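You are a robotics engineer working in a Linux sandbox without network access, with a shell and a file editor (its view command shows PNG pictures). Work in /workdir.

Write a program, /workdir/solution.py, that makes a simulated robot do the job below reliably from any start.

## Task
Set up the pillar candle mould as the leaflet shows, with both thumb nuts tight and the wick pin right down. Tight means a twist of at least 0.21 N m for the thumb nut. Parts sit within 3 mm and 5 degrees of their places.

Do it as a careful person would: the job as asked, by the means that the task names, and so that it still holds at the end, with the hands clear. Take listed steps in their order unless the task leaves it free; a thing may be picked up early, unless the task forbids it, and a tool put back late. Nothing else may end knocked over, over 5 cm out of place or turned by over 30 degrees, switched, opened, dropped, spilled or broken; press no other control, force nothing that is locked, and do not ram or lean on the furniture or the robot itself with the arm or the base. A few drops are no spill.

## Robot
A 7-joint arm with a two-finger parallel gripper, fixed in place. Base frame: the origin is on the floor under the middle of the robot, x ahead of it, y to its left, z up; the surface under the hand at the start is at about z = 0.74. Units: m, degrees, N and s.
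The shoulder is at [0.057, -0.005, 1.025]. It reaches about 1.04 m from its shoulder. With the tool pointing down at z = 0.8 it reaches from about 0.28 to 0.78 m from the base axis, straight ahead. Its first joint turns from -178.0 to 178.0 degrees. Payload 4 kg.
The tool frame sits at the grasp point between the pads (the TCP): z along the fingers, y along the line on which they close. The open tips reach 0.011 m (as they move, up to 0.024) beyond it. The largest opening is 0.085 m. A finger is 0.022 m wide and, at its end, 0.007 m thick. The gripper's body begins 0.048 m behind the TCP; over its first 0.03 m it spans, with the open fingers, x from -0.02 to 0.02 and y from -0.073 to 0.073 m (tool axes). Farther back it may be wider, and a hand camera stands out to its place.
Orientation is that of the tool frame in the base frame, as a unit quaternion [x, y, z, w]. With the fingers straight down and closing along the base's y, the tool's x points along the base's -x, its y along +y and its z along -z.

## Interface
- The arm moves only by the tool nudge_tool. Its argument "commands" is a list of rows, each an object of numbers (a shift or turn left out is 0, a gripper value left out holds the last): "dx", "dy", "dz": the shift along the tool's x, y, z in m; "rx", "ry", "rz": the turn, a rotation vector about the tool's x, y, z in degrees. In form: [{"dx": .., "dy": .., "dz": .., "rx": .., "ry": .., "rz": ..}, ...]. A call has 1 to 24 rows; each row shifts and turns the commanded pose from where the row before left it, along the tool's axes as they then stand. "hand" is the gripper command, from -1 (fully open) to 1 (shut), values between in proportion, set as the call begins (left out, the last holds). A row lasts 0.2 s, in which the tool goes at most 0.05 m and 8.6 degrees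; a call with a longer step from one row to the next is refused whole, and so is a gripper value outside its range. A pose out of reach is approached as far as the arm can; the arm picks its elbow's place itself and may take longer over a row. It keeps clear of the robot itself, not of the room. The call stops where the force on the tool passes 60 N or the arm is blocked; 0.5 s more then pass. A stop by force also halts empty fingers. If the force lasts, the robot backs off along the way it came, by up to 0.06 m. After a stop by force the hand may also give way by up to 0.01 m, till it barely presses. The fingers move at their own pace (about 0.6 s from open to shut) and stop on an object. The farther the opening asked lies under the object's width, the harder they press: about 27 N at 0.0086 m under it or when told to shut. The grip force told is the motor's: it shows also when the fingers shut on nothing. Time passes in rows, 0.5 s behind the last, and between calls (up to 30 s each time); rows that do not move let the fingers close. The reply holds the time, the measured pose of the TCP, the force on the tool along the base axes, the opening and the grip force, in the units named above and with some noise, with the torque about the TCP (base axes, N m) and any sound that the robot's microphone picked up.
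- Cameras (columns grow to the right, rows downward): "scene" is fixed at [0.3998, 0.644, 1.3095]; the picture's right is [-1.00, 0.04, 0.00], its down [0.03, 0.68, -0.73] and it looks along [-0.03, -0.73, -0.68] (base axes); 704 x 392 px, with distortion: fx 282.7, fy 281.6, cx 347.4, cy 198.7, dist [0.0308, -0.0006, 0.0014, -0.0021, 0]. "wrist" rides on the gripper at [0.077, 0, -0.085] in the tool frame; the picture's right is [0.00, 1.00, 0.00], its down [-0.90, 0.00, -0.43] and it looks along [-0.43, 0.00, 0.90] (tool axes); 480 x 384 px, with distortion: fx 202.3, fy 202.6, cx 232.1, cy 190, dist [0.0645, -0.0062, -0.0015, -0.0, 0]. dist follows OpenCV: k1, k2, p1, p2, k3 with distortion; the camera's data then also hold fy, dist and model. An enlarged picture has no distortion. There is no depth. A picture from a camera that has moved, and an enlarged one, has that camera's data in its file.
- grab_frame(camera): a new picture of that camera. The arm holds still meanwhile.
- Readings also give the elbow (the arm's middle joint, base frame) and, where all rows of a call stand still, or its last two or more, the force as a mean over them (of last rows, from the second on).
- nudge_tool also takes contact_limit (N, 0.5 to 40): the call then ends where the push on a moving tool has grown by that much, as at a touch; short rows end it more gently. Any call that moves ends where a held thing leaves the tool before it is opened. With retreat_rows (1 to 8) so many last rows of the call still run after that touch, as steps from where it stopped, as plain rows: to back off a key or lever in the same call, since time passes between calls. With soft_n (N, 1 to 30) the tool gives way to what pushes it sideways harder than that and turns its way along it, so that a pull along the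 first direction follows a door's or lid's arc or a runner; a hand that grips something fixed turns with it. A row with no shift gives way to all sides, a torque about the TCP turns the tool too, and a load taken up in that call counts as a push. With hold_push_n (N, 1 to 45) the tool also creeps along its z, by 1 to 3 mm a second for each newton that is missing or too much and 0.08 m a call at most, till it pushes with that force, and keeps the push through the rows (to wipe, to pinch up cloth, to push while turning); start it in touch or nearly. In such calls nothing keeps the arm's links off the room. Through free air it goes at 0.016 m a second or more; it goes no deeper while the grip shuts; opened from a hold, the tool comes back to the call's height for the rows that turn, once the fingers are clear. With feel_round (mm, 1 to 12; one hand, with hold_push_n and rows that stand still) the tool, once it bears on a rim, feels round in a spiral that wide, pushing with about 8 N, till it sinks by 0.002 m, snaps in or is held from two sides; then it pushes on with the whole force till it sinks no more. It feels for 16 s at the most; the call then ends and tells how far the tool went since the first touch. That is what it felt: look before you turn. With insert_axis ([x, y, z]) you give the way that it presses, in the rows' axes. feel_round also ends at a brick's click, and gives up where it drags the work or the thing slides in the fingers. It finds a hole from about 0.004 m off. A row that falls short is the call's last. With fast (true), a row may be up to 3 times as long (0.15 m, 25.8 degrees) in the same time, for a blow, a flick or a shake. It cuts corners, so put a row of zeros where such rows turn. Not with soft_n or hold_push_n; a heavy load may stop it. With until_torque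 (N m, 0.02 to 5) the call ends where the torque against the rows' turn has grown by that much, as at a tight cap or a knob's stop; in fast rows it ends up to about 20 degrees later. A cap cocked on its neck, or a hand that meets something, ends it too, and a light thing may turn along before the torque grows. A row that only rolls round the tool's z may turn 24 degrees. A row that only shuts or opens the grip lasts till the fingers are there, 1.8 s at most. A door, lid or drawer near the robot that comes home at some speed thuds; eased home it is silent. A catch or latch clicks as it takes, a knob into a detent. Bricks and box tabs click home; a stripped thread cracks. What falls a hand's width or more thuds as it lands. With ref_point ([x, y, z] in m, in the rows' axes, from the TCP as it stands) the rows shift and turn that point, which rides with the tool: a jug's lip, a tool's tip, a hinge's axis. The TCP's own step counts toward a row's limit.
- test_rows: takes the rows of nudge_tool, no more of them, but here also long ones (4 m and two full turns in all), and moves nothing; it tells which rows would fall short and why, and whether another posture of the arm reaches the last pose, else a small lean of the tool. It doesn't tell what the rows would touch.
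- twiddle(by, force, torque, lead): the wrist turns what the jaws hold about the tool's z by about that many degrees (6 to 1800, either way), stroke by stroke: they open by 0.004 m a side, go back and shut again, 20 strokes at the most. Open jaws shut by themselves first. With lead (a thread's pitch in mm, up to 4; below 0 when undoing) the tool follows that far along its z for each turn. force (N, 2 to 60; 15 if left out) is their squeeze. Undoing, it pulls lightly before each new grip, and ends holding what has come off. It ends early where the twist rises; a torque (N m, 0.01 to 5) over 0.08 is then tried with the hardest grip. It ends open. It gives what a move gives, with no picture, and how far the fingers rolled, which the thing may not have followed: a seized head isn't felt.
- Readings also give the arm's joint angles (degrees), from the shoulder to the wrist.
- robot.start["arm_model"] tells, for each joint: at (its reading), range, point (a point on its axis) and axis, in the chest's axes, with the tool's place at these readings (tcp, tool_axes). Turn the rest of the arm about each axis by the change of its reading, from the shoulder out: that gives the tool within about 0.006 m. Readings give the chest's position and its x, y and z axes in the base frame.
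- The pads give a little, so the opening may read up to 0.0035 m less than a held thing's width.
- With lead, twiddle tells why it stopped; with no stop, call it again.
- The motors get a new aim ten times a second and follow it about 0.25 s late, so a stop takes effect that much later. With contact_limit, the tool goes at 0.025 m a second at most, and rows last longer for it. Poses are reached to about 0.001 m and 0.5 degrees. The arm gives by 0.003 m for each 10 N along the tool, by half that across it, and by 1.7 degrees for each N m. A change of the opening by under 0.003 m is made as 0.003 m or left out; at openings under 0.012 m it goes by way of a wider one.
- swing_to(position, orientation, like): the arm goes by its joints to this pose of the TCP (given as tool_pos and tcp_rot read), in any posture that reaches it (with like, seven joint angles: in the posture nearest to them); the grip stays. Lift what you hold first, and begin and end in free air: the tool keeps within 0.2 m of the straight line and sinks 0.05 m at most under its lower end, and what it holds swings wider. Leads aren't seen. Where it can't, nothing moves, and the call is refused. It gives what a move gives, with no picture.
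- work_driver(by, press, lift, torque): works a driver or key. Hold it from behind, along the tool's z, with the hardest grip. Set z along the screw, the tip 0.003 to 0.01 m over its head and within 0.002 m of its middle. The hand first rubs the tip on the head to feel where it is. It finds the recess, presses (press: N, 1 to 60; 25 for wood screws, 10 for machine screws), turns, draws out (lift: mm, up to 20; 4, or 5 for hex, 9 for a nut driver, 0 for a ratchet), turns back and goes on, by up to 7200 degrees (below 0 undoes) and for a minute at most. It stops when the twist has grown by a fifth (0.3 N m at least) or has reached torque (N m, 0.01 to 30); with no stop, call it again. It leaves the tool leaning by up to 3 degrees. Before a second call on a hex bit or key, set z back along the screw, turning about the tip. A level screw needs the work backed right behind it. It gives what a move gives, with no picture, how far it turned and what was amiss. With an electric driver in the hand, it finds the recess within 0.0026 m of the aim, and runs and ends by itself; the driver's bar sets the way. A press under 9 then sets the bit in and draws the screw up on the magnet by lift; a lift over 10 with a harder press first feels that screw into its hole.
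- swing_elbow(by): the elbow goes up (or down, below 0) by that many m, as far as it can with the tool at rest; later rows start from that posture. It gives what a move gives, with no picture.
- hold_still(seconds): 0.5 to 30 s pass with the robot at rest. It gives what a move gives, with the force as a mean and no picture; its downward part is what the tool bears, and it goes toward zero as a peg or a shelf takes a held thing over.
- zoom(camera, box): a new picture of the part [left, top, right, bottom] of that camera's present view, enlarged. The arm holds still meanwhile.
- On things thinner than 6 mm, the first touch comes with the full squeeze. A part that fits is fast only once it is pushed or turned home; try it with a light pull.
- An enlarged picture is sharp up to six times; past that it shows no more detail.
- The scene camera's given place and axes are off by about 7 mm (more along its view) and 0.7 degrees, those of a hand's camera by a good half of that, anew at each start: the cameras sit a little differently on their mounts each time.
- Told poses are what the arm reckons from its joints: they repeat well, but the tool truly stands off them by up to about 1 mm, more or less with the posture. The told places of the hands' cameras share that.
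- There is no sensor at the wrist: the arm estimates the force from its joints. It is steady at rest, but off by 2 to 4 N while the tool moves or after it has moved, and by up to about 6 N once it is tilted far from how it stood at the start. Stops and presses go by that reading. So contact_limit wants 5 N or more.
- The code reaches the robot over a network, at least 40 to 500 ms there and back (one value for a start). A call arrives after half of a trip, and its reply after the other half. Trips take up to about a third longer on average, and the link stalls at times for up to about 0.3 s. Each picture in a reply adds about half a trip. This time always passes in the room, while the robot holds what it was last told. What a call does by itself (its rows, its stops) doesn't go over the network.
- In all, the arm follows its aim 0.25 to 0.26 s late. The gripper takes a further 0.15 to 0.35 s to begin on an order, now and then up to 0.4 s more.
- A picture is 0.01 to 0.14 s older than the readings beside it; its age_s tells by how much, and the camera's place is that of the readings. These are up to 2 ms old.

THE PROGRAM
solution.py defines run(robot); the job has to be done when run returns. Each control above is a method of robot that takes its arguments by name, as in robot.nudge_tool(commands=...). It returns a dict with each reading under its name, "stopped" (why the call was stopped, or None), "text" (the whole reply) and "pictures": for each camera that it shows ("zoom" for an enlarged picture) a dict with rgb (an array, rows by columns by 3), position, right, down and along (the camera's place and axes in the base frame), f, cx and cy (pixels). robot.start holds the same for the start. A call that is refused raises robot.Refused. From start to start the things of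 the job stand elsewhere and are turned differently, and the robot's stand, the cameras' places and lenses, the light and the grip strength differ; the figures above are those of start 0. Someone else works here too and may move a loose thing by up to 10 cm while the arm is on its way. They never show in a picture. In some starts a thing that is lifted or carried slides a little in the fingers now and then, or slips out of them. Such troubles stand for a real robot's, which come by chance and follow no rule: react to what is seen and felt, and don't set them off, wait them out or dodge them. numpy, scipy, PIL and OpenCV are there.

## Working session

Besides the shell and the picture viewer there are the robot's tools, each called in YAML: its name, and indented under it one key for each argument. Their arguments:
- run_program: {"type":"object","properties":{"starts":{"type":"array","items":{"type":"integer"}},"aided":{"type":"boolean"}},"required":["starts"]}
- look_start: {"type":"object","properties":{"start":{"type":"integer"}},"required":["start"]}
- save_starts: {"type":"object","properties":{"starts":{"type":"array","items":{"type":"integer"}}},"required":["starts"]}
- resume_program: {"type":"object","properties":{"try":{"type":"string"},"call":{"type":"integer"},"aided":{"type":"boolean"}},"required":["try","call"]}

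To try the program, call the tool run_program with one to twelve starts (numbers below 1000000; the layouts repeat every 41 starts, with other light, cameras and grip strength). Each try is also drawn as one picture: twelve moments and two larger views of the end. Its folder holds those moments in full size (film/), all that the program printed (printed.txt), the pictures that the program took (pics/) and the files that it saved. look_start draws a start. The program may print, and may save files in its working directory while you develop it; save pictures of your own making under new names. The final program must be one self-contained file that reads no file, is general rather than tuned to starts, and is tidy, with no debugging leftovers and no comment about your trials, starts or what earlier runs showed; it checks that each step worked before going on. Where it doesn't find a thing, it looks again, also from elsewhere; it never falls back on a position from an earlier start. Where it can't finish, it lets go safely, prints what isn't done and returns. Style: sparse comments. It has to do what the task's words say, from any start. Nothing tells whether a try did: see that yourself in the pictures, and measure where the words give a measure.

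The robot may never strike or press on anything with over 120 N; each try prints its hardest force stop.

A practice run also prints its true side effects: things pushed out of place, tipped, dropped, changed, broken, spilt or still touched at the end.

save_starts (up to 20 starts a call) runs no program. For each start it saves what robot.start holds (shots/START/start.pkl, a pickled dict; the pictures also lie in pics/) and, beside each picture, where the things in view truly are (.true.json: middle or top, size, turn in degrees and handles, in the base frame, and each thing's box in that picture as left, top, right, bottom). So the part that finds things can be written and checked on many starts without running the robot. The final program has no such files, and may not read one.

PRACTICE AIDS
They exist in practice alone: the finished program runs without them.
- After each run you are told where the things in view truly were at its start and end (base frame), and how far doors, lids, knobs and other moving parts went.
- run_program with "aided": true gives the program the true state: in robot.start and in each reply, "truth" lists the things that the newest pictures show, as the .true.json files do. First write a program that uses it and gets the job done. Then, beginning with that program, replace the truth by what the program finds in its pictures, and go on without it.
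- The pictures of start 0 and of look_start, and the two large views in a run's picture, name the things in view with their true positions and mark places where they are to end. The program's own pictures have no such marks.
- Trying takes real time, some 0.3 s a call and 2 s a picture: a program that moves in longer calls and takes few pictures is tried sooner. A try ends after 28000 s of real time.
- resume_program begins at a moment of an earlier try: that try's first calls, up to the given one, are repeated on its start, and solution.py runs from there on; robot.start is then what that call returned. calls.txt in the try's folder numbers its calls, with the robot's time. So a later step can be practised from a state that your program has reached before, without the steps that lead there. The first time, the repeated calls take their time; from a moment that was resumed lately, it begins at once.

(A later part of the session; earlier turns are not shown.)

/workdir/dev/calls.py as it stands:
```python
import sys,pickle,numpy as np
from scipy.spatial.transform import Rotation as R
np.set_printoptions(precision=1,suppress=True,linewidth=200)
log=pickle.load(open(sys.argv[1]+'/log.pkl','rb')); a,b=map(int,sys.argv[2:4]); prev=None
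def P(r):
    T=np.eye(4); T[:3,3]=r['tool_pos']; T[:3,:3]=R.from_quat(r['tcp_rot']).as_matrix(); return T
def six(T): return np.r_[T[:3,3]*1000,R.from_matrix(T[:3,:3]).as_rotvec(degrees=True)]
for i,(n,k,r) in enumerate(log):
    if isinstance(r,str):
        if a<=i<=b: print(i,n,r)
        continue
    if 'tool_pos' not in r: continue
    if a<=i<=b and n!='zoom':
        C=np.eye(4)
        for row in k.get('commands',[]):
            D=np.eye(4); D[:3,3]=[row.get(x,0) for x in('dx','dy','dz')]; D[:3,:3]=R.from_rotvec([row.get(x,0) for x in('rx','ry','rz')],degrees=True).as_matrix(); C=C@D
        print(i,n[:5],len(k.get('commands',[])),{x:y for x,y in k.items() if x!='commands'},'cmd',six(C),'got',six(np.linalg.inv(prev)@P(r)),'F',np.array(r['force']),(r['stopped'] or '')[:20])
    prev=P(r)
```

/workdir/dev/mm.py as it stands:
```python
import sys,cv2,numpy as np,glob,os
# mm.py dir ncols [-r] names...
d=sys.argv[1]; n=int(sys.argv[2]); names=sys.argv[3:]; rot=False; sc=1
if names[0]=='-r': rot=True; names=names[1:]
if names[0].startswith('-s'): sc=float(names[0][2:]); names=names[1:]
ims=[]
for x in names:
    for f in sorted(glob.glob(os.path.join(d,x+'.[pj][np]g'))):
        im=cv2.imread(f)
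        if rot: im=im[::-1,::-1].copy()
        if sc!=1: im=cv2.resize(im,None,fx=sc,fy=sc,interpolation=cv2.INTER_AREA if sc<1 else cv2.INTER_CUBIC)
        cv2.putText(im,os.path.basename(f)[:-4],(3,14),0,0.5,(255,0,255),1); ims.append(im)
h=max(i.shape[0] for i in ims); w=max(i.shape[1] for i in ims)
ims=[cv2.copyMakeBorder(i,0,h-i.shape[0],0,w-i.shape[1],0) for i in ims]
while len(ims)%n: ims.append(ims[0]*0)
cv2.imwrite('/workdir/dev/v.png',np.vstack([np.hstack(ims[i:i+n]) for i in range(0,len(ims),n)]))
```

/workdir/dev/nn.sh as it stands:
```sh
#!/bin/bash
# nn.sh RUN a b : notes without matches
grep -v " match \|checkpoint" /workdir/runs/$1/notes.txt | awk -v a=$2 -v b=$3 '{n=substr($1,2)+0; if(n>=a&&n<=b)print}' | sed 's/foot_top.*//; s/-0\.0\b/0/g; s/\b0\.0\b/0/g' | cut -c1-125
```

```bash
cd /workdir && dev/nn.sh 039_start68 30 410 | cut -c1-220
```

```text
#30 o14 see plug q0.87 n140 d <0.2 0 0|0 0 0> 
#32 down [-0.7 0.2 0.2]mm [0.8 1.1 -0.2]
#33 grip 0.0456 [1.1 1.1 -0.5]
#34 o15 held plug q0.88 n120 d <0.4 -0.1 0|0 0 -0.7> 
#37 o16 held plug q0.90 n120 d <0 0 0.2|0 -0.3 0> 
#37 o17 held plug q0.94 n120 d <-0.2 0 0.4|-0.1 -0.3 0> 
#38 o18 see foot q0.85 n386 d <0.9 -2.9 0|0 0 -0.7> 
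#40 SETBACK the plug slipped out of the fingers
#42 o19 see plug q0.18 n131 d <-1.9 5.0 0|0 0 0> 
#42 o20 freer plug q0.18 n131 d <-1.9 6.0 0.8|0 0 0> 
#43 o21 picked out plug q0.92 n131 d <1.4 -0.7 0.7|0.6 0.4 0> 
#47 pressed -1.23 [-6.2 0 25.7]
#49 plan half 2.73
#53 o22 see half q0.84 n210 d <-0.6 0 0|0 0 0> 
#55 o23 see half q0.87 n181 d <0 -0.3 0|0 0 -0.1> 
#57 down [0 0.5 0.5]mm [2.2 -1.8 -0.2]
#58 grip 0.0065 [2.1 -2.1 0]
#59 o24 held half q0.66 n133 d <0.1 0.9 0|0 0 0.8> 
#62 o25 held half q0.82 n136 d <0 0 -0.1|0.8 0.3 -0.6> 
#62 o26 held half q0.85 n136 d <0.4 0 -0.8|0.8 0.3 -0.7> 
#63 o27 see foot q0.91 n348 d <0.2 1.2 0|0 0 0.6> 
#65 o28 held half q0.85 n136 d <0 0 0.1|0.2 0.1 -0.2> 
#65 o29 held half q0.84 n136 d <0.3 0 -0.4|0.1 0 -0.2> 
#69 in 0 0 7 [0.1 -0.1 0.5]mm [-0.6 1.3 4.5]
#72 o30 see half q0.75 n159 d <-1.5 1.6 0|0 0 4.2> 
#72 seated half <-1.5 0.6 0|0 0 4.2>
#72 plan half 2.79
#76 o31 see half q0.66 n232 d <-0.2 1.0 0|0 0 -0.1> 
#78 o32 see half q0.78 n250 d <0.1 -0.4 0|0 0 -0.1> 
#80 down [0.1 0 0.1]mm [1.2 1.3 0.1]
#81 grip 0.006 [0.8 0.3 2.1]
#82 o33 held half q0.65 n188 d <0.3 1.5 0|0 0 0.5> 
#85 o34 held half q0.72 n186 d <0 0 -0.3|0.5 0 0.3> 
#85 o35 held half q0.41 n206 d <1.3 -0.3 9.8|-0.2 14.2 -0.1> 
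#86 o36 see foot q0.84 n318 d <0.2 0.7 0|0 0 0.1> 
#88 o37 held half q0.78 n188 d <0 0 0|0.3 0 0.1> 
#88 o38 held half q0.77 n189 d <0 0 -0.1|0.3 0 0.1> 
#90 stopped stopped in row 4: the force on the tool changed by as much a [-0.1 0.2 1.2]
#93 o39 held half q0.76 n189 d <0 0 0|0.3 -0.2 0> 
#93 o40 held half q0.46 n205 d <2.3 -0.2 4.5|-0.5 10.5 0.3> 
#94 o41 see foot q0.79 n314 d <-0.1 0 0|0 0 -0.4> 
#96 o42 held half q0.79 n189 d <0 0 -0.1|0 0 0.1> 
#96 o43 held half q0.78 n189 d <0 0 -0.1|0 0 0.1> 
#98 stopped stopped in row 4: the force on the tool changed by as much a [0.3 -0.2 0.2]
#100 plan half 1
#102 o44 held half q0.87 n187 d <0 0 0|0 -0.2 0> 
#102 o45 held half q0.87 n188 d <-0.1 0 0.1|0 -0.2 0> 
#104 stopped stopped in row 7: the force on the tool changed by as much a [0.3 0 1.5]
#104 set down <-0.6 -0.2 0.1|0 0.3 0.1> [0.3 0 1.5]
#107 SETBACK the half does not go into its seat
#107 plan half 1
#110 o46 see half q0.78 n251 d <-0.8 -0.4 0|0 0 0.1> 
#112 o47 see half q0.85 n268 d <-0.5 -0.3 0|0 0 -0.1> 
#114 down [0.1 0.3 0.3]mm [1.3 0.9 1.1]
#115 grip 0.0055 [1.6 1.3 0.5]
#116 o48 held half q0.87 n202 d <0.6 0.8 0|0 0 0.3> 
#119 o49 held half q0.81 n202 d <0 0 0.1|-0.1 0.1 -0.1> 
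#119 o50 held half q0.81 n202 d <0 0 0.2|-0.2 0.2 -0.1> 
#120 o51 see foot q0.82 n266 d <-0.3 -0.3 0|0 0 0.2> 
#122 o52 held half q0.76 n202 d <0 0 -0.1|0 0 0> 
#122 o53 held half q0.76 n202 d <0 0 0|0 0 0> 
#124 stopped stopped in row 4: the force on the tool changed by as much a [0.5 1.4 1.1]
#127 o54 held half q0.80 n202 d <0 0 0|0.1 -0.2 0> 
#127 o55 held half q0.79 n202 d <0 0 0.1|0.1 -0.2 -0.1> 
#128 o56 see foot q0.79 n265 d <-0.1 0.5 0|0 0 0.7> 
#130 o57 held half q0.78 n202 d <0 0 -0.1|-0.1 0 0.1> 
#130 o58 held half q0.78 n202 d <0 0 0|-0.1 0.1 0.1> 
#132 stopped stopped in row 4: the force on the tool changed by as much a [0.3 1.3 0.8]
#134 plan half 1
#136 o59 held half q0.89 n202 d <0 0 0|0.1 -0.3 -0.1> 
#136 o60 held half q0.89 n202 d <0 0 0.1|0.1 -0.3 0> 
#138 stopped stopped in row 7: the force on the tool changed by as much a [0.7 1.7 2.6]
#138 set down <-0.8 -0.3 0.1|-0.1 0 0> [0.7 1.7 2.6]
#141 SETBACK the half does not go into its seat
#141 plan half 1
#144 o61 see half q0.73 n254 d <-1.0 -0.1 0|0 0 0> 
#146 o62 see half q0.86 n273 d <-0.2 0.1 0|0 0 0> 
#148 down [-0.2 0 0.6]mm [1.4 0.5 -0.5]
#149 grip 0.0055 [1.3 -0.4 -0.2]
#150 o63 held half q0.88 n202 d <0.1 0.7 0|0 0 0.2> 
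#153 SETBACK the half slipped out of the fingers
#155 o64 see half q0.11 n294 d <-4.6 -5.5 0|0 0 0.1> 
#155 o65 freer half q0.11 n294 d <-4.9 -5.4 -0.3|0 0 0.2> 
#164 o66 found half q0.80 n1274 d <0.5 0.1 0.8|0 0 0.6> 
#166 o67 see half q0.83 n339 d <0.1 -0.3 -0.4|0.5 0 0.2> 
#166 plan half inf
#166 plan half 0.625
#169 o68 see half q0.83 n286 d <0.4 0.7 0.2|-0.4 0 0> 
#171 o69 see half q0.77 n350 d <-1.0 0.1 -0.2|-0.1 0 -0.1> 
#173 down [-0.1 -0.6 0.4]mm [-0.1 0.7 0.9]
#176 grip 0.054 [1.4 1.7 5.8]
#177 o70 held half q0.72 n218 d <0.7 0.1 0|0.1 0 -0.1> 
#179 plan half inf
#179 plan half 5.63
#181 o71 held half q0.83 n217 d <0 -0.1 0.2|0 0.1 0.1> 
#181 o72 held half q0.85 n217 d <-0.3 0 0.7|-0.1 -0.2 0.1> 
#183 stopped stopped in row 6: the force on the tool changed by as much a [0.8 0.7 -0.7]
#183 set down <0.8 0.3 0|-0.1 -0.1 -0.1> [0.8 0.7 -0.7]
#186 plan half 5.63
#189 o73 see half q0.83 n269 d <0.7 1.0 0.2|0.2 0 -0.1> 
#191 o74 see half q0.83 n211 d <-0.8 0 0|-1.1 0 0.1> 
#193 down [-0.2 -0.3 0.4]mm [0.5 -1.9 -1.1]
#196 grip 0.054 [0.7 -2.1 4.5]
#197 o75 held half q0.83 n162 d <0 0 0|-0.8 -0.2 0> 
#200 SETBACK the half slipped out of the fingers
#202 o76 see half q0.27 n315 d <-5.3 3.6 0|-12.4 0.2 1.4> 
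#202 o77 freer half q0.27 n326 d <-5.3 3.7 -0.2|-13.6 0.2 1.3> 
#211 o78 found half q0.71 n1504 d <-0.2 0.8 1.0|-1.6 0 -1.0> 
#213 o79 see half q0.86 n342 d <-0.4 0.8 -0.3|-1.7 0 -0.1> 
#213 plan half 5.63
#217 o80 see half q0.84 n270 d <0.1 0.2 -0.1|0.7 0 0.1> 
#219 o81 see half q0.90 n210 d <0 -0.1 -0.6|-1.4 0 0.2> 
#221 down [0.9 0.1 0.8]mm [1.1 -1.8 -1.2]
#224 grip 0.054 [1.0 -1.6 5.2]
#225 o82 held half q0.85 n165 d <0.5 -0.5 0|-0.5 0 -0.2> 
#227 plan half 1
#230 o83 held half q0.83 n165 d <0 0 0.1|-0.1 0.1 0> 
#230 o84 held half q0.79 n167 d <0.2 0 0.3|-0.1 -0.6 0> 
#232 stopped stopped in row 6: the force on the tool changed by as much a [0.2 0.2 3.3]
#232 set down <-0.2 -0.1 -0.2|0.2 0.2 0.2> [0.2 0.2 3.3]
#235 plan half 1
#238 o85 see half q0.86 n252 d <-0.5 -0.2 0|0 0 0.4> 
#240 o86 see half q0.83 n271 d <-0.2 -0.3 0|0 0 -0.2> 
#242 down [-0.6 0.1 0.7]mm [0.5 0.8 0.6]
#243 grip 0.0055 [-0.5 0.1 1.8]
#244 o87 held half q0.82 n204 d <0.3 0.5 0|0 0 -1.1> 
#247 o88 held half q0.82 n204 d <0 0 0|-0.2 0.1 0.2> 
#247 o89 held half q0.81 n204 d <-0.1 0 0.2|-0.2 0.1 0.2> 
#248 o90 see foot q0.82 n265 d <-0.2 0.6 0|0 0 -0.9> 
#250 o91 held half q0.73 n204 d <0 0 0|0 0 0> 
#250 o92 held half q0.75 n205 d <-0.1 0 0.2|0 0.1 0> 
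#252 stopped stopped in row 4: the force on the tool changed by as much a [1.3 -0.5 0.4]
#255 o93 held half q0.79 n203 d <0 0 0|0.1 -0.2 0> 
#255 o94 held half q0.78 n203 d <-0.1 0 0.1|0.2 -0.2 0> 
#256 o95 see foot q0.82 n263 d <0 -0.4 0|0 0 -0.1> 
#258 o96 held half q0.79 n203 d <0 0 -0.1|-0.1 0 0.1> 
#258 o97 held half q0.79 n204 d <-0.1 0 0.1|-0.1 0.1 0.1> 
#260 stopped stopped in row 4: the force on the tool changed by as much a [0.9 1.1 0.4]
#262 plan half 1
#264 o98 held half q0.86 n203 d <0 0 0|0 -0.3 0> 
#264 o99 held half q0.88 n203 d <-0.1 0 0.2|0 -0.3 0> 
#266 stopped stopped in row 6: the force on the tool changed by as much a [-0.9 0.8 0.3]
#266 set down <0.3 0 -0.1|-0.1 -0.2 -0.1> [-0.9 0.8 0.3]
#269 SETBACK the half does not go into its seat
#269 plan half 1
#272 o100 see half q0.73 n254 d <-0.5 -0.1 0|0 0 0> 
#274 o101 see half q0.78 n275 d <0.2 0 0|0 0 0> 
#276 down [0 0.7 1.1]mm [1.8 1.3 1.3]
#277 grip 0.0055 [1.8 1.2 1.0]
#278 o102 held half q0.86 n200 d <0.5 1.3 0|0 0 0.5> 
#281 o103 held half q0.81 n200 d <0 0 -0.1|0.1 0.1 0.2> 
#281 o104 held half q0.82 n201 d <0.1 0.1 -0.2|0.1 0.1 0.1> 
#282 o105 see foot q0.95 n266 d <0.2 -0.6 0|0 0 0.5> 
#284 o106 held half q0.77 n201 d <0 0 -0.1|0 0 0.1> 
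#284 o107 held half q0.78 n201 d <0.1 0.1 -0.2|0 0 0.1> 
#286 stopped stopped in row 4: the force on the tool changed by as much a [1.9 -0.4 1.0]
#289 o108 held half q0.79 n201 d <0 0 0.1|0.1 -0.2 0> 
#289 o109 held half q0.81 n203 d <0.1 0 -0.1|0.1 -0.2 0> 
#290 o110 see foot q0.83 n266 d <0.1 0.5 0|0 0 0.2> 
#292 o111 held half q0.74 n202 d <0 0 -0.1|0 0 0> 
#292 o112 held half q0.75 n202 d <0.1 0 -0.3|0 -0.1 0> 
#294 stopped stopped in row 4: the force on the tool changed by as much a [1.0 -0.1 0.6]
#296 plan half 1
#298 o113 held half q0.87 n201 d <0 0 0|0 -0.2 0> 
#298 o114 held half q0.88 n202 d <0.1 0 -0.1|0 -0.3 0> 
#300 stopped stopped in row 6: the force on the tool changed by as much a [1.5 0.7 -0.1]
#300 set down <-0.3 -0.2 0.1|0 0.2 0.2> [1.5 0.7 -0.1]
#303 SETBACK the half does not go into its seat
#303 plan half 1
#306 o115 see half q0.71 n251 d <-0.2 -0.2 0|0 0 0.1> 
#308 o116 see half q0.85 n275 d <-0.1 -0.1 0|0 0 0> 
#310 down [0.5 0.3 0.9]mm [0.1 0.8 0.8]
#311 grip 0.0055 [0 1.0 0.8]
#312 o117 held half q0.87 n199 d <0.4 1.2 0|0 0 1.1> 
#315 o118 held half q0.80 n200 d <0 0 -0.1|0 0 0> 
#315 o119 held half q0.80 n201 d <0.1 0 -0.2|0 0 0> 
#316 o120 see foot q0.81 n266 d <0.1 -1.4 0|0 0 -0.7> 
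#318 o121 held half q0.76 n200 d <0 0 -0.1|0.1 0 0.1> 
#318 o122 held half q0.77 n200 d <0.1 0 -0.2|0 0 0> 
#320 stopped stopped in row 4: the force on the tool changed by as much a [0.3 1.1 0.8]
#323 o123 held half q0.81 n202 d <0 0 0|0 -0.2 0> 
#323 o124 held half q0.81 n202 d <0.1 0 -0.1|0 -0.3 0> 
#324 o125 see foot q0.81 n265 d <-0.4 1.4 0|0 0 1.0> 
#326 o126 held half q0.77 n202 d <0 0 -0.1|0 0 0> 
#326 o127 held half q0.78 n201 d <0.1 0 -0.2|0 0 0> 
#328 stopped stopped in row 4: the force on the tool changed by as much a [0.9 -1.4 0.6]
#330 plan half 1
#332 o128 held half q0.87 n203 d <0 0 0|0 -0.3 0> 
#332 o129 held half q0.88 n200 d <0 0 -0.1|0 -0.4 0> 
#334 set down <-0.1 0.6 -2.4|0 0 -0.1> [1.7 0.3 3.7]
#337 SETBACK the half does not go into its seat
#337 plan half 1
#340 o130 see half q0.73 n251 d <-0.3 0.5 0|0 0 -0.5> 
#342 o131 see half q0.84 n270 d <0.4 0.1 0|0 0 -0.1> 
#344 down [-0.1 -0.3 0.7]mm [0.6 0.7 -0.6]
#345 grip 0.0055 [0.3 0.9 -0.4]
#346 o132 held half q0.85 n202 d <-0.1 0.8 0|0 0 0.2> 
#349 o133 held half q0.79 n202 d <0 0 0|0.1 0.2 0.1> 
#349 o134 held half q0.80 n202 d <0 0 0|0.1 0.2 0.1> 
#350 o135 see foot q0.80 n266 d <0.2 -0.1 0|0 0 -1.0> 
#352 o136 held half q0.78 n202 d <0 0 -0.1|0 0.1 0.1> 
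#352 o137 held half q0.77 n202 d <0 0 -0.1|0 0 0.1> 
#354 stopped stopped in row 4: the force on the tool changed by as much a [2.4 0.1 1.1]
#357 o138 held half q0.79 n202 d <0 0 0.1|0.1 -0.2 -0.1> 
#357 o139 held half q0.79 n202 d <0.1 0 0|0.1 -0.3 0> 
#358 o140 see foot q0.82 n266 d <0.1 0 0|0 0 0.8> 
#360 o141 held half q0.80 n202 d <0 0 -0.1|0 0 0.1> 
#360 o142 held half q0.80 n202 d <0 0 -0.2|0 0 0.1> 
#362 stopped stopped in row 4: the force on the tool changed by as much a [1.1 -0.9 1.2]
#364 plan half 1
#366 o143 held half q0.88 n203 d <0 0 0|0 -0.3 -0.1> 
#366 o144 held half q0.88 n204 d <0 0 0|0 -0.3 -0.1> 
#368 stopped stopped in row 6: the force on the tool changed by as much a [1.6 0.2 0.4]
#368 set down <-0.4 -0.6 0|0.1 0.2 0.2> [1.6 0.2 0.4]
#371 SETBACK the half does not go into its seat
#371 plan half 1
#374 o145 see half q0.74 n255 d <-1.1 0.3 0|0 0 0.2> 
#376 o146 see half q0.83 n272 d <-0.1 0.2 0|0 0 -0.1> 
#378 down [0.3 0 0.8]mm [1.4 0.2 1.5]
#379 grip 0.0055 [1.3 0.4 1.5]
#380 o147 held half q0.85 n202 d <0.2 1.2 0|0 0 0.9> 
#383 o148 held half q0.80 n200 d <0 0 -0.1|-0.2 0.3 0.1> 
#383 o149 held half q0.80 n200 d <0 0 -0.1|-0.2 0.3 0.1> 
#384 o150 see foot q0.80 n267 d <-1.5 -0.1 0|0 0 -0.9> 
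#386 o151 held half q0.78 n200 d <0 0 0|0 0.1 0> 
#386 o152 held half q0.78 n200 d <0 0 0|0 0.1 0> 
#388 stopped stopped in row 4: the force on the tool changed by as much a [0.3 0.4 -0.5]
#391 o153 held half q0.82 n200 d <0 0 0|0 -0.2 0> 
#391 o154 held half q0.82 n202 d <0 0 0|0.1 -0.2 0> 
#392 o155 see foot q0.80 n265 d <1.7 -0.5 0|0 0 0.2> 
#394 o156 held half q0.80 n200 d <0 0 -0.1|0 0 0> 
#394 o157 held half q0.80 n201 d <0.1 0 -0.2|0 -0.1 0> 
#396 stopped stopped in row 4: the force on the tool changed by as much a [0.7 0.7 0.1]
#398 plan half 1
#400 o158 held half q0.89 n201 d <0 0 0|0 -0.3 -0.1> 
#400 o159 held half q0.89 n202 d <0 0 -0.1|-0.1 -0.3 0> 
#402 stopped stopped in row 5: the force on the tool changed by as much a [0 0.4 -0.1]
#402 set down <0.3 0.4 4.5|0.1 -0.2 -0.2> [0 0.4 -0.1]
#405 SETBACK the half does not go into its seat
```

```bash
cd /workdir && cat src/70_job.py
```

```text
# Where each part goes, in the foot's axes (a nut: where its thread starts), in the leaflet's order.
SEATS = {
    PLUG: [shift(z=0.016)],
    HALF: [turn('z', a) @ shift(x=-0.0002, z=0.020) for a in (0, 180)],
    CLIP: [turn('z', a) @ shift(y=0.0402, z=0.016) for a in (0, 180)],
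    COLLAR: [shift(z=0.0928)],
    BRIDGE: [shift(z=0.1137)],
    NUT: [shift(x=x, z=0.133) for x in (-0.06, 0.06)],
    PIN: [shift(z=0.0263)],
}
# How far over its seat a part first meets the work, and which fitted part it has to be lined up with.
ENTRY = {PLUG: 0.0105, HALF: 0.080, CLIP: 0.084, COLLAR: 0.0072, BRIDGE: 0.0263, NUT: 0.007, PIN: 0.1094}
GUIDE = {CLIP: HALF, COLLAR: HALF, PIN: BRIDGE}
# Spans for a held part that has sunk or swung between the pads, and for the bridge spun on its round boss.
SUNK, SWUNG, SPUN = (0, 0.6, 4, 0.7, 1.2, 1.5), (7, 0.5, 10, 1, 20, 1), (1, 0.6, 4, 0.7, 1.2, 20)
PROBES = (0, 0), (1.1, 0), (-1.1, 0), (0, 1.4), (0, -1.4)
BRIDGE_TOP = 0.1257
BLOCK_DEPTH = 0.0333
PITCH = 1.25
TORQUES = 0.29, 0.29, 0.25, 0.225
SLACK = 0.0018
# How far from the shoulder these seats may lie: the hand has to stand upright over them, or nearly.
SEAT_REACH = {NUT: 0.698, CLIP: 0.708}


def overreach(foot):
    return max(norm((foot @ seat)[:2, 3] - SHOULDER[:2]) - limit for shape, limit in SEAT_REACH.items() for seat in SEATS[shape])


def lift_of(shape, pose):
    """How far a part has to go straight up before it is free."""
    if not standing(pose):
        return 0.01
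    if pose[2, 3] > TABLE + 0.012:
        return ENTRY[shape] + 0.003
    return BLOCK_DEPTH + 0.005 if shape is PIN else 0.01


class Job:
    def __init__(self, robot):
        self.robot, self.arm, self.bench = robot, Arm(robot), Bench()
        self.eyes = Eyes(robot, self.arm, self.bench)
        self.foot = self.bench.foot
        self.finishing = {PLUG: self.press, HALF: self.square, CLIP: self.square, NUT: self.tighten, PIN: self.press}

    # Taking and leaving

    def clear_grasp(self, thing, grasp):
        """The tool's pose for a grasp, if that is still clear after the part has been measured anew."""
        if access_cost(thing.shape, thing.pose, grasp, self.bench.cloud(thing), 0, -0.7) == np.inf:
            raise Setback(f'the way to the {thing.shape.name} is not clear')
        return thing.pose @ grasp.tool

    def reach_for(self, thing, grasp, level=None):
        """Brings the open fingers round a part, looking on the way whether it is still there."""
        arm, eyes = self.arm, self.eyes
        arm.rise()
        arm.grip(grasp.open)
        arm.travel(pulled_in(arm.aloft(thing.pose @ grasp.tool)))
        views = eyes.glance(thing, (6, 6, 0, 0, 0, 6))
        tool = self.clear_grasp(thing, grasp)
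        hover = (level or thing.skin()[:, 2].max()) + 0.008 - arm.bottom(tool)
        arm.move(*[T for T in arm.ascent(tool)[::-1] if T[2, 3] > tool[2, 3] + hover], pulled_in(raised(tool, hover)))
        eyes.glance(thing, (3, 3, 0, 0, 0, 3), views)
        tool = self.clear_grasp(thing, grasp)
        arm.move(pulled_in(raised(tool, hover - 0.005)))
        arm.move(raised(tool, 0.0008), step=0.003, contact_limit=8)
        note('down', arm.pose[:3, 3] - tool[:3, 3], arm.force)  #DEV
        if norm(arm.pose[:3, 3] - tool[:3, 3]) > 0.003:
            raise Setback(f'the fingers did not get round the {thing.shape.name}')

    def take_hold(self, thing, grasp, level=None):
        arm = self.arm
        self.reach_for(thing, grasp, level)
        arm.grasp = copy.copy(grasp)
        if thing.shape is HALF and grasp.width > 0.05:
            # The wall of a half that lies flanges down is steep enough to hold only right at the flanges.
            arm.grip(0.057)
            arm.move(raised(arm.aim, -0.006), step=0.001, contact_limit=6)
        arm.grip(0)
        note('grip', arm.opening, arm.force)  #DEV
        if abs(arm.opening - grasp.width) > 0.0045:
            thing.lost = True
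            arm.release()
            raise Setback(f'the fingers missed the {thing.shape.name}')
        arm.held, arm.grasp.tool, thing.fallen = thing, inv(thing.pose) @ arm.pose, False

    def measure_hold(self, *spans):
        """Finds how the part lies in the fingers, and tells if it could.

        One picture tells depth poorly, so a freer fit counts only where it is clearly better.
        """
        arm, thing = self.arm, self.arm.held
        views = [self.eyes.look(thing.skin(), 0.012)]
        spans = spans or [SUNK, SWUNG] + [SPUN] * (thing.shape is BRIDGE)
        first, *freer = (self.eyes.fit_held(span, views) for span in spans)
        best = max([first] + [fit for fit in freer if fit.rated(first) > first.quality + 0.1], key=lambda fit: fit.rated(first))
        if best.quality < MATCH:
            fits = [self.eyes.fit_held(span, views) for span in ((4, 3, 4, 3, 4, 20), (12, 1, 16, 0, 40, 0), (8, 3, 10, 10, 25, 12))]
            best = max([best] + [fit for fit in fits if fit.rated(first) > best.quality + 0.1], key=lambda fit: fit.rated(first))
        if best.quality > 0.42:
            thing.pose, arm.grasp.tool = best.pose, inv(best.pose) @ arm.pose
        return best.quality > 0.42

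    def pick(self, thing, plan):
        arm = self.arm
        grasp, thing.pose, _ = plan
        thing.failed_grips.append(thing.pose @ grasp.tool)
        self.take_hold(thing, grasp)
        sway = 4 if lean(thing.pose) > 3 else 2 if thing.shape is PIN else 0
        if self.eyes.sight(thing, arm.pose) >= IN_VIEW and not self.measure_hold((2, 2, 0, sway, sway, 4)):
            thing.lost = True
            arm.release()
            raise Setback(f'the {thing.shape.name} is not gripped as planned')
        arm.move(raised(arm.aim, lift_of(thing.shape, thing.pose)), step=0.01)
        thing.failed_grips.clear()

    def places(self, thing, upright):
        """Clear poses to leave a part in, standing or lying."""
        shape = thing.shape
        if upright and shape is PIN:
            return twins(PIN, self.bench.loose(BLOCK)[0].pose @ IN_BLOCK)
        rests = [np.eye(4)] if upright else [T for rest, _ in shape.rests if lean(rest) > 45 for T in twins(shape, rest)]
        return [shift(*spot, TABLE) @ turn('z', a) @ rest
                for spot in self.bench.free_spots(thing) for a in range(0, 360, 30) for rest in rests]

    def plan_move(self, thing, pose, goals):
        lifts = [lift_of(thing.shape, T) for T in [pose] + goals[:1]]
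        plan = functools.partial(plan_transfer, thing.shape, pose, goals, self.bench.cloud(thing), lifts)
        return goals and (thing.failed_grips and plan(thing.failed_grips) or plan([]))

    def choose_place(self, thing):
        """Where to leave the held part: upright if that can be done, and so that the next move can be made from there."""
        shape, cloud = thing.shape, self.bench.cloud(thing)
        for drop, upright in itertools.product((0.0015, 0.006), (True, False)):
            options = [(access_cost(shape, raised(T, drop), self.arm.grasp, cloud, lift_of(shape, T), 0.5), T)
                       for T in self.places(thing, upright)]
            poses = [T for cost, T in sorted(options, key=lambda option: option[0]) if cost < np.inf]
            onward = self.seat_poses(shape) if upright else self.places(thing, True)
            if poses:
                return next((T for T in poses[:12] if self.plan_move(thing, T, onward)), poses[0])
        raise Trouble(f'there is no room to set the {shape.name} down')

    def set_down(self):
        arm, thing = self.arm, self.arm.held
        arm.rise()
        pose = self.choose_place(thing)
        lift = lift_of(thing.shape, pose)
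        arm.travel(pulled_in(raised(pose, lift + 0.025) @ arm.grasp.tool))
        known = self.measure_hold()
        if known and thing.shape is PIN and standing(pose):
            block = self.bench.loose(BLOCK)[0]
            self.eyes.glance(block, (4, 4, 0, 0, 0, 4))
            pose[:2, 3] = block.pose[:2, 3]
            if not self.push_home(pose, BLOCK_DEPTH):
                raise Setback('the pin does not go into its block')
        else:
            arm.move(raised(pose, 0.008 if known else 0.03) @ arm.grasp.tool)
            arm.move(raised(pose, -0.004 if known else -0.015) @ arm.grasp.tool, step=0.002, contact_limit=6)
            note('set down', inv(pose) @ thing.pose, arm.force)  #DEV
        arm.release()
        thing.pose, thing.lost, thing.fallen = pose, not known, not standing(pose)
        arm.move(pulled_in(raised(arm.aim, 0.03)), step=0.01)
        arm.rise()

    def move_aside(self, things):
        """Takes the first of the things that can be gripped to a clear place, and stands it up if it has fallen."""
        for thing in things:
            if thing.shape in (FOOT, BLOCK) or thing.seat is not None or thing.shape is PIN and standing(thing.pose):
                continue
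            for upright in (True,) if standing(thing.pose) else (True, False):
                plan = thing.moves < 8 and self.plan_move(thing, thing.pose, self.places(thing, upright))
                if plan:
                    thing.moves += 1
                    self.pick(thing, plan)
                    self.set_down()
                    return
        raise Trouble(f'the {things[0].shape.name} cannot be gripped where it is')

    def plan_slide(self):
        """The least shift of the foot that brings all seats within reach, and the things in its way."""
        foot = self.foot
        others = [(t, t.skin()) for t in self.bench.known(foot) + [self.bench.leaflet] if t.seat is None]
        options = []
        for dx, dy, a in itertools.product(np.arange(-0.12, 0.02, 0.004), np.arange(-0.04, 0.041, 0.01), range(-20, 21, 5)):
            way = apply(turn('z', azimuth(foot.pose[:3, 3])), np.array([dx, dy, 0]))
            goal = shift(*way) @ foot.pose @ turn('z', a)
            if overreach(goal) < -0.005:
                options.append((norm(way) + abs(a) * MM + (norm(way) > 0.042), goal))
        best = np.inf, None, None
        for cost, goal in sorted(options, key=lambda option: option[0]):
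            if cost < best[0]:
                blocking = [t for t, skin in others if gap([(FOOT, goal)], skin) < 0.008]
                cost += sum(np.inf if t.shape in (BLOCK, PIN, LEAFLET) else 0.03 for t in blocking)
                best = min(best, (cost, goal, blocking), key=lambda option: option[0])
        if best[1] is None:
            raise Trouble('the foot is out of reach and there is no room to slide it')
        note('slide foot', best[1][:3, 3] - foot.pose[:3, 3], heading(inv(foot.pose) @ best[1]), [t.shape.name for t in best[2]])  #DEV
        return best[1:]

    def bring_foot_in(self):
        arm, foot = self.arm, self.foot
        goal, blocking = self.plan_slide()
        if blocking:
            self.move_aside(blocking)
            return
        studs = foot.skin()[foot.skin()[:, 2] > TABLE + 0.03]
        self.take_hold(foot, plan_touch(FOOT, foot.pose, grasps(FOOT), np.vstack([self.bench.cloud(foot), studs])), TABLE + 0.026)
        way = goal[:3, 3] - foot.pose[:3, 3]
        arm.move(shift(*way / (norm(way) + MM) * 0.002) @ goal @ inv(foot.pose) @ arm.pose, step=0.002, contact_limit=30)
        arm.move(arm.pose)
        arm.release()
        foot.pose = shift(*foot.pose[:2, 3], TABLE) @ turn('z', heading(foot.pose))
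        arm.rise()
        self.eyes.inspect(foot, (6, 6, 0, 0, 0, 4))

    # Fitting

    def free_seats(self, shape):
        return [S for S in SEATS[shape]
                if not any(apart(S, t.seat) < 0.01 and (shape is not HALF or angle_between(S, t.seat) < 90)
                           for t in self.bench.fitted(shape))]

    def target(self, shape, seat):
        """A seat's pose, shifted to meet the parts that guide to it as they really stand."""
        goal = self.foot.pose @ seat
        mouth = raised(goal, ENTRY[shape])[:3, 3]
        offsets = [apply(t.pose @ inv(self.foot.pose @ t.seat), mouth) - mouth
                   for t in self.bench.fitted(GUIDE.get(shape, FOOT))]
        return shift(*np.mean(offsets, 0)[:2]) @ goal if offsets else goal

    def measure_work(self, shape):
        self.eyes.glance(self.foot, (4, 4, 0, 0, 0, 2))
        guides = self.bench.fitted(GUIDE.get(shape, FOOT))
        if guides:
            points = np.vstack([t.skin() for t in guides])
            views = [self.eyes.look(points[points[:, 2] > points[:, 2].max() - 0.012])]
            for guide in guides:
                guide.pose = self.foot.pose @ guide.seat
            for guide in guides:
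                fit = self.eyes.fit(guide, (1.5, 1.5, 0, 0, 0, 2), views)
                if fit.quality > MATCH:
                    guide.pose = fit.pose

    def push_home(self, goal, height):
        """Lowers the held part into its seat from a height, trying a little to each side where it catches."""
        arm, shape = self.arm, self.arm.held.shape
        mouth = height
        for x, y in PROBES:
            tool = goal @ shift(x * MM, y * MM) @ arm.grasp.tool
            arm.move(raised(tool, height + 0.003), step=0.004)
            for force in (7, 16):
                arm.move(raised(tool, -0.003), step=0.002, contact_limit=force)
                height = arm.pose[2, 3] - tool[2, 3]
                note('in', x, y, force, inv(goal)[:3, :3] @ (arm.pose[:3, 3] - tool[:3, 3]), arm.force)  #DEV
                if height < 0.0018 or height > mouth - 0.004 or shape is PLUG:
                    break
            if height < (0.0045 if shape is CLIP else 0.0033):
                return True
            arm.move(raised(tool, height + 0.003), step=0.004)
        return False

    def lower_half(self, goal):
        """Takes a half down beside the plug and the other half, then in."""
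        aside = goal @ shift(x=0.0027) @ self.arm.grasp.tool
        self.arm.move(raised(aside, ENTRY[HALF] + 0.003))
        return not self.arm.move(raised(aside, 0.013), step=0.004, contact_limit=8) and self.push_home(goal, 0.006)

    def insert(self, thing, seat):
        arm, shape = self.arm, thing.shape
        for _ in range(2):
            if not self.measure_hold():
                return False
            self.measure_work(shape)
            if access_cost(shape, self.foot.pose @ seat, arm.grasp, self.bench.cloud(thing), ENTRY[shape] + 0.003, 0) == np.inf:
                return False
            over = raised(self.target(shape, seat), ENTRY[shape] + 0.009) @ arm.grasp.tool
            arm.move(*[T for T in arm.ascent(over)[::-1] if T[2, 3] < arm.aim[2, 3] + 0.005], pulled_in(over))
            if not self.measure_hold():
                return False
            goal = self.target(shape, seat)
            if self.lower_half(goal) if shape is HALF else self.push_home(goal, ENTRY[shape]):
                return True
            arm.move(raised(arm.aim, over[2, 3] - 0.006 - arm.aim[2, 3]), step=0.004)
            arm.rise()
        return False

    def check_seat(self, thing, seat):
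        """Looks whether a part that was let go sits in its place."""
        thing.pose = self.foot.pose @ seat
        thing.seat = seat
        self.eyes.inspect(thing, (3, 3, 3 if thing.shape in (PLUG, PIN, NUT) else 0, 0, 0, 4))
        note('seated', thing.shape.name, inv(self.foot.pose @ seat) @ thing.pose)  #DEV
        if apart(thing.pose, self.foot.pose @ seat) > 0.004:
            thing.seat = None
            raise Setback(f'the {thing.shape.name} is not in its seat')

    def seat_poses(self, shape):
        return [T for S in self.free_seats(shape) for T in twins(shape, self.foot.pose @ S)]

    def fetch(self, shape):
        """Picks up a part so that it can be fitted, or else makes that easier."""
        things = sorted(self.bench.loose(shape), key=lambda t: (standing(t.pose), -apart(t.pose, shift(*SHOULDER))))
        for thing in things if standing(things[0].pose) else ():
            plan = self.plan_move(thing, thing.pose, self.seat_poses(shape))
            if plan:
                self.pick(thing, plan)
                return
        self.move_aside(things[:1 + standing(things[0].pose)] + self.bench.neighbours(things[0]))

    def fit_held(self):
        arm, thing, shape = self.arm, self.arm.held, self.arm.held.shape
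        _, goal = best_access(shape, self.seat_poses(shape), arm.grasp, self.bench.cloud(thing), ENTRY[shape] + 0.003, spare=0.6)
        if goal is None:
            self.set_down()
            return
        seat = inv(self.foot.pose) @ goal
        arm.travel(pulled_in(arm.aloft(goal @ arm.grasp.tool)))
        if not self.insert(thing, seat):
            self.set_down()
            raise Setback(f'the {shape.name} does not go into its seat')
        if shape is NUT and lean(arm.pose) < 2:
            arm.held, thing.seat = None, seat
            self.run_down(thing)
            return
        arm.release()
        arm.move(pulled_in(raised(arm.aim, 0.04)), step=0.01)
        self.check_seat(thing, seat)

    # Finishing a fitted part

    def press(self, thing):
        """Presses on the top of the plug or the pin with the fingertips, which also tells how high it stands."""
        arm, shape = self.arm, thing.shape
        top = np.array([0, 0, shape.levels[-1]])
        home = self.foot.pose @ thing.seat
        home[:2, 3] = apply(thing.pose, top)[:2]
        opening = 0.02 if shape is PLUG else 0.0
        tool = home @ plan_touch(shape, home, [Grasp(top, 0, tilt, opening, 0, 0) for tilt in (0, -8, 8, -16, 16)],
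                                 self.bench.cloud(thing)).tool
        arm.travel(raised(tool, 0.016))
        arm.grip(opening)
        arm.move(raised(tool, 0.008))
        for options in ({'contact_limit': 25}, {'contact_limit': 40}, {'hold_push_n': 45}):
            if 'contact_limit' in options:
                arm.move(raised(tool, -0.016), step=0.001, **options)
            else:
                arm.follow([arm.aim] * 12, **options)
            proud = arm.pose[2, 3] - tool[2, 3]
            note('pressed', proud * 1000, arm.force)  #DEV
            arm.move(raised(tool, max(proud, 0) + 0.002), step=0.004)
            if proud < -0.0004:
                break
        arm.move(raised(tool, 0.016))
        if proud > 0.001:
            raise Setback(f'the {shape.name} is not right down')

    def misfit(self, thing):
        """Looks from above how far a fitted part is shifted or turned, as a share of what is allowed."""
        thing.pose = self.foot.pose @ thing.seat
        self.eyes.inspect(thing, (3, 3, 0, 0, 0, 7))
        error = inv(self.foot.pose @ thing.seat) @ thing.pose
        note('misfit', thing.shape.name, error)  #DEV
        return max(norm(error[:2, 3]) / 0.003, abs(heading(error)) / 5)

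    def view_work(self):
        side = np.clip(roll(self.arm.pose), -130, 130)
        self.arm.travel(self.eyes.vantage(self.foot.pose[:3, 3], side, 0.18))
        self.eyes.measure(self.foot, (4, 4, 0, 0, 0, 2))

    def square(self, thing):
        """Sets a half or a clip right in its place, where it has some play."""
        arm = self.arm
        for limit in (0.45, 0.6, 0.9):
            self.view_work()
            if self.misfit(thing) < limit:
                return
            grasp = plan_touch(thing.shape, thing.pose, grasps(thing.shape), self.bench.cloud(thing))
            self.take_hold(thing, grasp)
            goal = self.foot.pose @ thing.seat @ grasp.tool
            arm.move(raised(goal, arm.pose[2, 3] - goal[2, 3]), step=0.001, contact_limit=10)
            arm.release()
            thing.pose = self.foot.pose @ thing.seat
        self.view_work()
        if self.misfit(thing) > 1:
            print(f'A {thing.shape.name} stays askew.')

    def slack(self, nut):
        """How far a nut stands over the bridge."""
        return nut.pose[2, 3] - self.foot.pose[2, 3] - BRIDGE_TOP

    def twiddle(self, nut, **options):
        arm = self.arm
        if apart(arm.pose, nut.pose) > 0.003 or arm.pose[2, 3] > nut.pose[2, 3] + 0.033 or lean(arm.pose) > 2:
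            self.reach_for(nut, plan_touch(NUT, nut.pose, grasps(NUT)[:1], self.bench.cloud(nut)))
        reply = arm.call('twiddle', lead=PITCH, **options)
        nut.pose = raised(nut.pose, -min(reply['fingers rolled'] / 360 * PITCH * MM, self.slack(nut)))
        self.eyes.measure(nut, (2, 2, 5, 0, 0, 0))
        note('twiddle', options, reply['stopped'], reply['fingers rolled'], reply['strokes'], 'slack', self.slack(nut) * 1000, arm.pose[:3, 3] - nut.pose[:3, 3])  #DEV
        return reply

    def run_down(self, nut):
        """Spins a nut down to just over the bridge, which would rock on the collar if one side were pressed."""
        left = (nut.seat[2, 3] - BRIDGE_TOP) / MM / PITCH * 360
        for _ in range(8):
            reply = self.twiddle(nut, by=min(1800, left, max(60, (self.slack(nut) / MM + 1) / PITCH * 360)))
            left -= reply['fingers rolled']
            if left < 30 or reply['stopped'] or self.slack(nut) < 0:
                if self.slack(nut) < SLACK:
                    return
                left = (self.slack(nut) / MM - 0.8) / PITCH * 360
        raise Trouble('a thumb nut does not run down its stud')

    def tighten(self, nut):
        for torque in TORQUES:
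            if 'torque asked for' in (self.twiddle(nut, by=720, torque=torque)['stopped'] or ''):
                break
        else:
            raise Trouble('a thumb nut does not get tight')
        if self.slack(nut) > SLACK + 0.0007:
            raise Trouble('a thumb nut is stuck short of the bridge')

    # The whole

    def recover(self, thing):
        """Finds a lost thing; one that was lost over a free seat may have dropped into it, or part of the way."""
        seats = self.seat_poses(thing.shape) if thing.shape in SEATS and thing.seat is None else []
        goal = next((T for T in seats if apart(T, thing.pose) < 0.015 and angle_between(T, thing.pose) < 20), None)
        way = [] if goal is None else [raised(goal, h) for h in np.arange(0, ENTRY[thing.shape], 0.008)]
        self.eyes.find_lost(thing, way)
        if way and norm(thing.pose[:3, 3] - goal[:3, 3]) < 0.004 and standing(thing.pose) and lean(thing.pose) < 4:
            thing.seat = inv(self.foot.pose) @ goal

    def next_step(self):
        """Does the next thing that is due; tells if there was one."""
        bench = self.bench
        high_nuts = [t for t in bench.fitted(NUT) if not t.finished and self.slack(t) > SLACK]
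        if bench.ground is None:
            self.eyes.survey()
        elif any(t.lost for t in bench.things):
            self.recover(next(t for t in bench.things if t.lost))
        elif overreach(self.foot.pose) > 0 and not bench.fitted() and not self.arm.held:
            self.bring_foot_in()
        elif high_nuts:
            self.run_down(high_nuts[0])
        else:
            return self.follow_leaflet()
        return True

    def follow_leaflet(self):
        held = self.arm.held
        for shape in SEATS:
            due = [t for t in self.bench.fitted(shape) if shape in self.finishing and not t.finished]
            if held and held.shape is shape:
                self.fit_held()
            elif held and (due or self.bench.loose(shape)):
                self.set_down()
            elif self.bench.loose(shape):
                self.fetch(shape)
            elif due:
                thing = min(due, key=lambda t: apart(t.pose, self.arm.pose))
                self.finishing[shape](thing)
                thing.finished = True
            else:
                continue
            return True
        return False

    def assemble(self):
        setbacks = []
        for _ in range(120):
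            checkpoint(self)  #DEV
            try:
                if not self.next_step():
                    return
            except Setback as setback:
                note('SETBACK', setback)  #DEV
                setbacks.append(str(setback))
                if setbacks.count(setbacks[-1]) > 6:
                    raise Trouble(setback) from None
                print(f'Trying again: {setback}.')
        raise Trouble('the steps make no headway')

    def undone(self):
        """The parts that are not fitted or not finished."""
        return [t.shape.name for t in self.bench.things
                if t.shape in SEATS and (t.seat is None or t.lost or t.shape in self.finishing and not t.finished)]

    def let_go(self):
        """Lowers the held part straight down till it bears on something."""
        arm = self.arm
        arm.move(raised(arm.aim, TABLE - 0.01 - arm.bottom(arm.aim)), step=0.004, contact_limit=6)
        arm.release()

    def withdraw(self):
        """Leaves what the hand holds on the table and takes the hand clear."""
        for leave in (self.set_down, self.set_down, self.let_go, self.let_go):
            try:
                if self.arm.held:
                    leave()
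                self.arm.rise(0.06)
                return
            except Exception as reason:
                print(f'While withdrawing: {reason}.')


def run(robot):
    job = Job(robot)
    restore(job)  #DEV
    try:
        job.assemble()
        print('The mould is set up.')
    except Exception as trouble:
        __import__('traceback').print_exc()  #DEV
        print(f'Stopped: {trouble}. Not done: {", ".join(job.undone())}.')
    job.withdraw()
```

```bash
cd /workdir && ls runs/039_start68 | head -30; python3 dev/mm.py runs/039_start68 3 o028 o029 o030 o036 o037 o038; python3 dev/calls.py runs/039_start68 62 92 | cut -c1-260
```

```text
calls.txt
film
film.png
log.pkl
notes.txt
o001.jpg
o002.jpg
o003.jpg
o004.jpg
o005.jpg
o006.jpg
o007.jpg
o008.jpg
o009.jpg
o010.jpg
o011.jpg
o012.jpg
o013.jpg
o014.jpg
o015.jpg
o016.jpg
o017.jpg
o018.jpg
o019.jpg
o020.jpg
o021.jpg
o022.jpg
o023.jpg
o024.jpg
o025.jpg
64 nudge 4 {} cmd [-7.6  0.8 48.6 -0.8 -0.2 -0.2] got [-7.1  0.4 48.9 -0.9 -0.1 -0.2] F [ 0.2  0.3 -2.1] 
66 nudge 1 {} cmd [-2.9  1.7  5.5 -0.2 -0.1  0.1] got [-3.   2.4  5.9 -0.2 -0.1  0.5] F [-0.2 -1.9 -1.3] 
67 nudge 18 {'contact_limit': 8} cmd [-11.9  -1.4  68.9   0.    0.   -0.1] got [-11.6  -1.8  68.    0.   -0.    0. ] F [ 2.1 -0.2 -1.1] 
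68 nudge 2 {} cmd [ 1.2 -2.   4.3  0.   0.   0. ] got [ 1.7 -1.5  5.1  0.  -0.  -0.2] F [ 0.3  0.2 -1. ] 
69 nudge 6 {'contact_limit': 7} cmd [-2.1 -0.3 11.8 -0.   0.  -0. ] got [-2.2 -0.6  8.1  0.2 -0.4 -0.2] F [-0.6  1.3  4.5] 
70 nudge 1 {'hand': 0.48235294117647054} cmd [0. 0. 0. 0. 0. 0.] got [ 0.1  0.2  0.  -0.  -0.1 -0. ] F [ 1.5  0.3 -0.6] 
71 nudge 5 {} cmd [  6.8   0.8 -39.4   0.    0.    0. ] got [  6.2   0.3 -36.4  -0.    0.5   0.1] F [ 0.7  0.3 -0.3] 
73 nudge 3 {} cmd [  7.2   0.8 -41.8   0.    0.    0. ] got [  7.    0.9 -41.8   0.    0.    0. ] F [-0.1  0.7 -0.1] 
74 nudge 1 {'hand': 0.48235294117647054} cmd [0. 0. 0. 0. 0. 0.] got [ 0.1 -0.   0.   0.   0.   0. ] F [ 0.   0.7 -0.1] 
75 nudge 13 {} cmd [ 112.5 -145.2   17.    16.5    1.   -89.9] got [ 111.9 -145.5   17.4   16.2    0.7  -90.2] F [ 0.4 -1.1  0.8] 
77 nudge 5 {} cmd [-11.6  -0.6  69.3  -0.    0.    0.1] got [-11.3  -0.2  70.4  -0.    0.    0.2] F [ 0.5 -0.3  0.6] 
79 nudge 1 {} cmd [-1.2  0.2  4.7 -0.   0.   0.2] got [-1.5  0.8  4.4 -0.2 -0.   0.5] F [2.3 0.5 0.8] 
80 nudge 8 {'contact_limit': 8} cmd [-4.1 -0.1 23.3  0.   0.  -0. ] got [-4.  -0.6 23.7 -0.  -0.   0. ] F [1.2 1.3 0.1] 
81 nudge 1 {'hand': 1.0} cmd [0. 0. 0. 0. 0. 0.] got [ 0.1  0.2 -1.6 -0.2  0.4 -0.1] F [0.8 0.3 2.1] 
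83 nudge 2 {} cmd [ 1.7  0.  -9.8  0.   0.   0. ] got [ 1.6 -1.1 -8.8  0.1  0.   0. ] F [ 1.9  0.7 -1.1] 
84 nudge 12 {} cmd [ -90.7  -88.2 -167.3    1.3    0.1   -9. ] got [ -91.   -86.6 -168.5    1.6    0.1   -9.3] F [0.9 1.9 0.1] 
87 nudge 4 {} cmd [-9.3 -0.2 48.4 -0.4  0.  -0.4] got [-8.8 -0.1 48.6 -0.5 -0.1 -0.1] F [0.4 0.3 0. ] 
89 nudge 1 {} cmd [ 0.4  2.   6.3 -0.2 -0.  -0.2] got [ 0.7  2.1  7.   0.  -0.1  0. ] F [0.4 0.2 0.6] 
90 nudge 18 {'contact_limit': 8} cmd [-12.3  -1.3  68.8  -0.    0.   -0.1] got [-0.1  0.6  2.7 -0.2  0.1 -0. ] F [-0.1  0.2  1.2] stopped in row 4: th
91 nudge 1 {} cmd [ 0.6  0.  -3.2  0.   0.   0. ] got [-0.  -0.6 -3.1 -0.  -0.  -0. ] F [ 1.2  0.2 -0.2] 
92 nudge 3 {} cmd [  9.6   0.8 -54.2   0.    0.    0. ] got [  9.6   0.7 -55.   -0.   -0.   -0. ] F [ 1.5  0.2 -0.6] 
```

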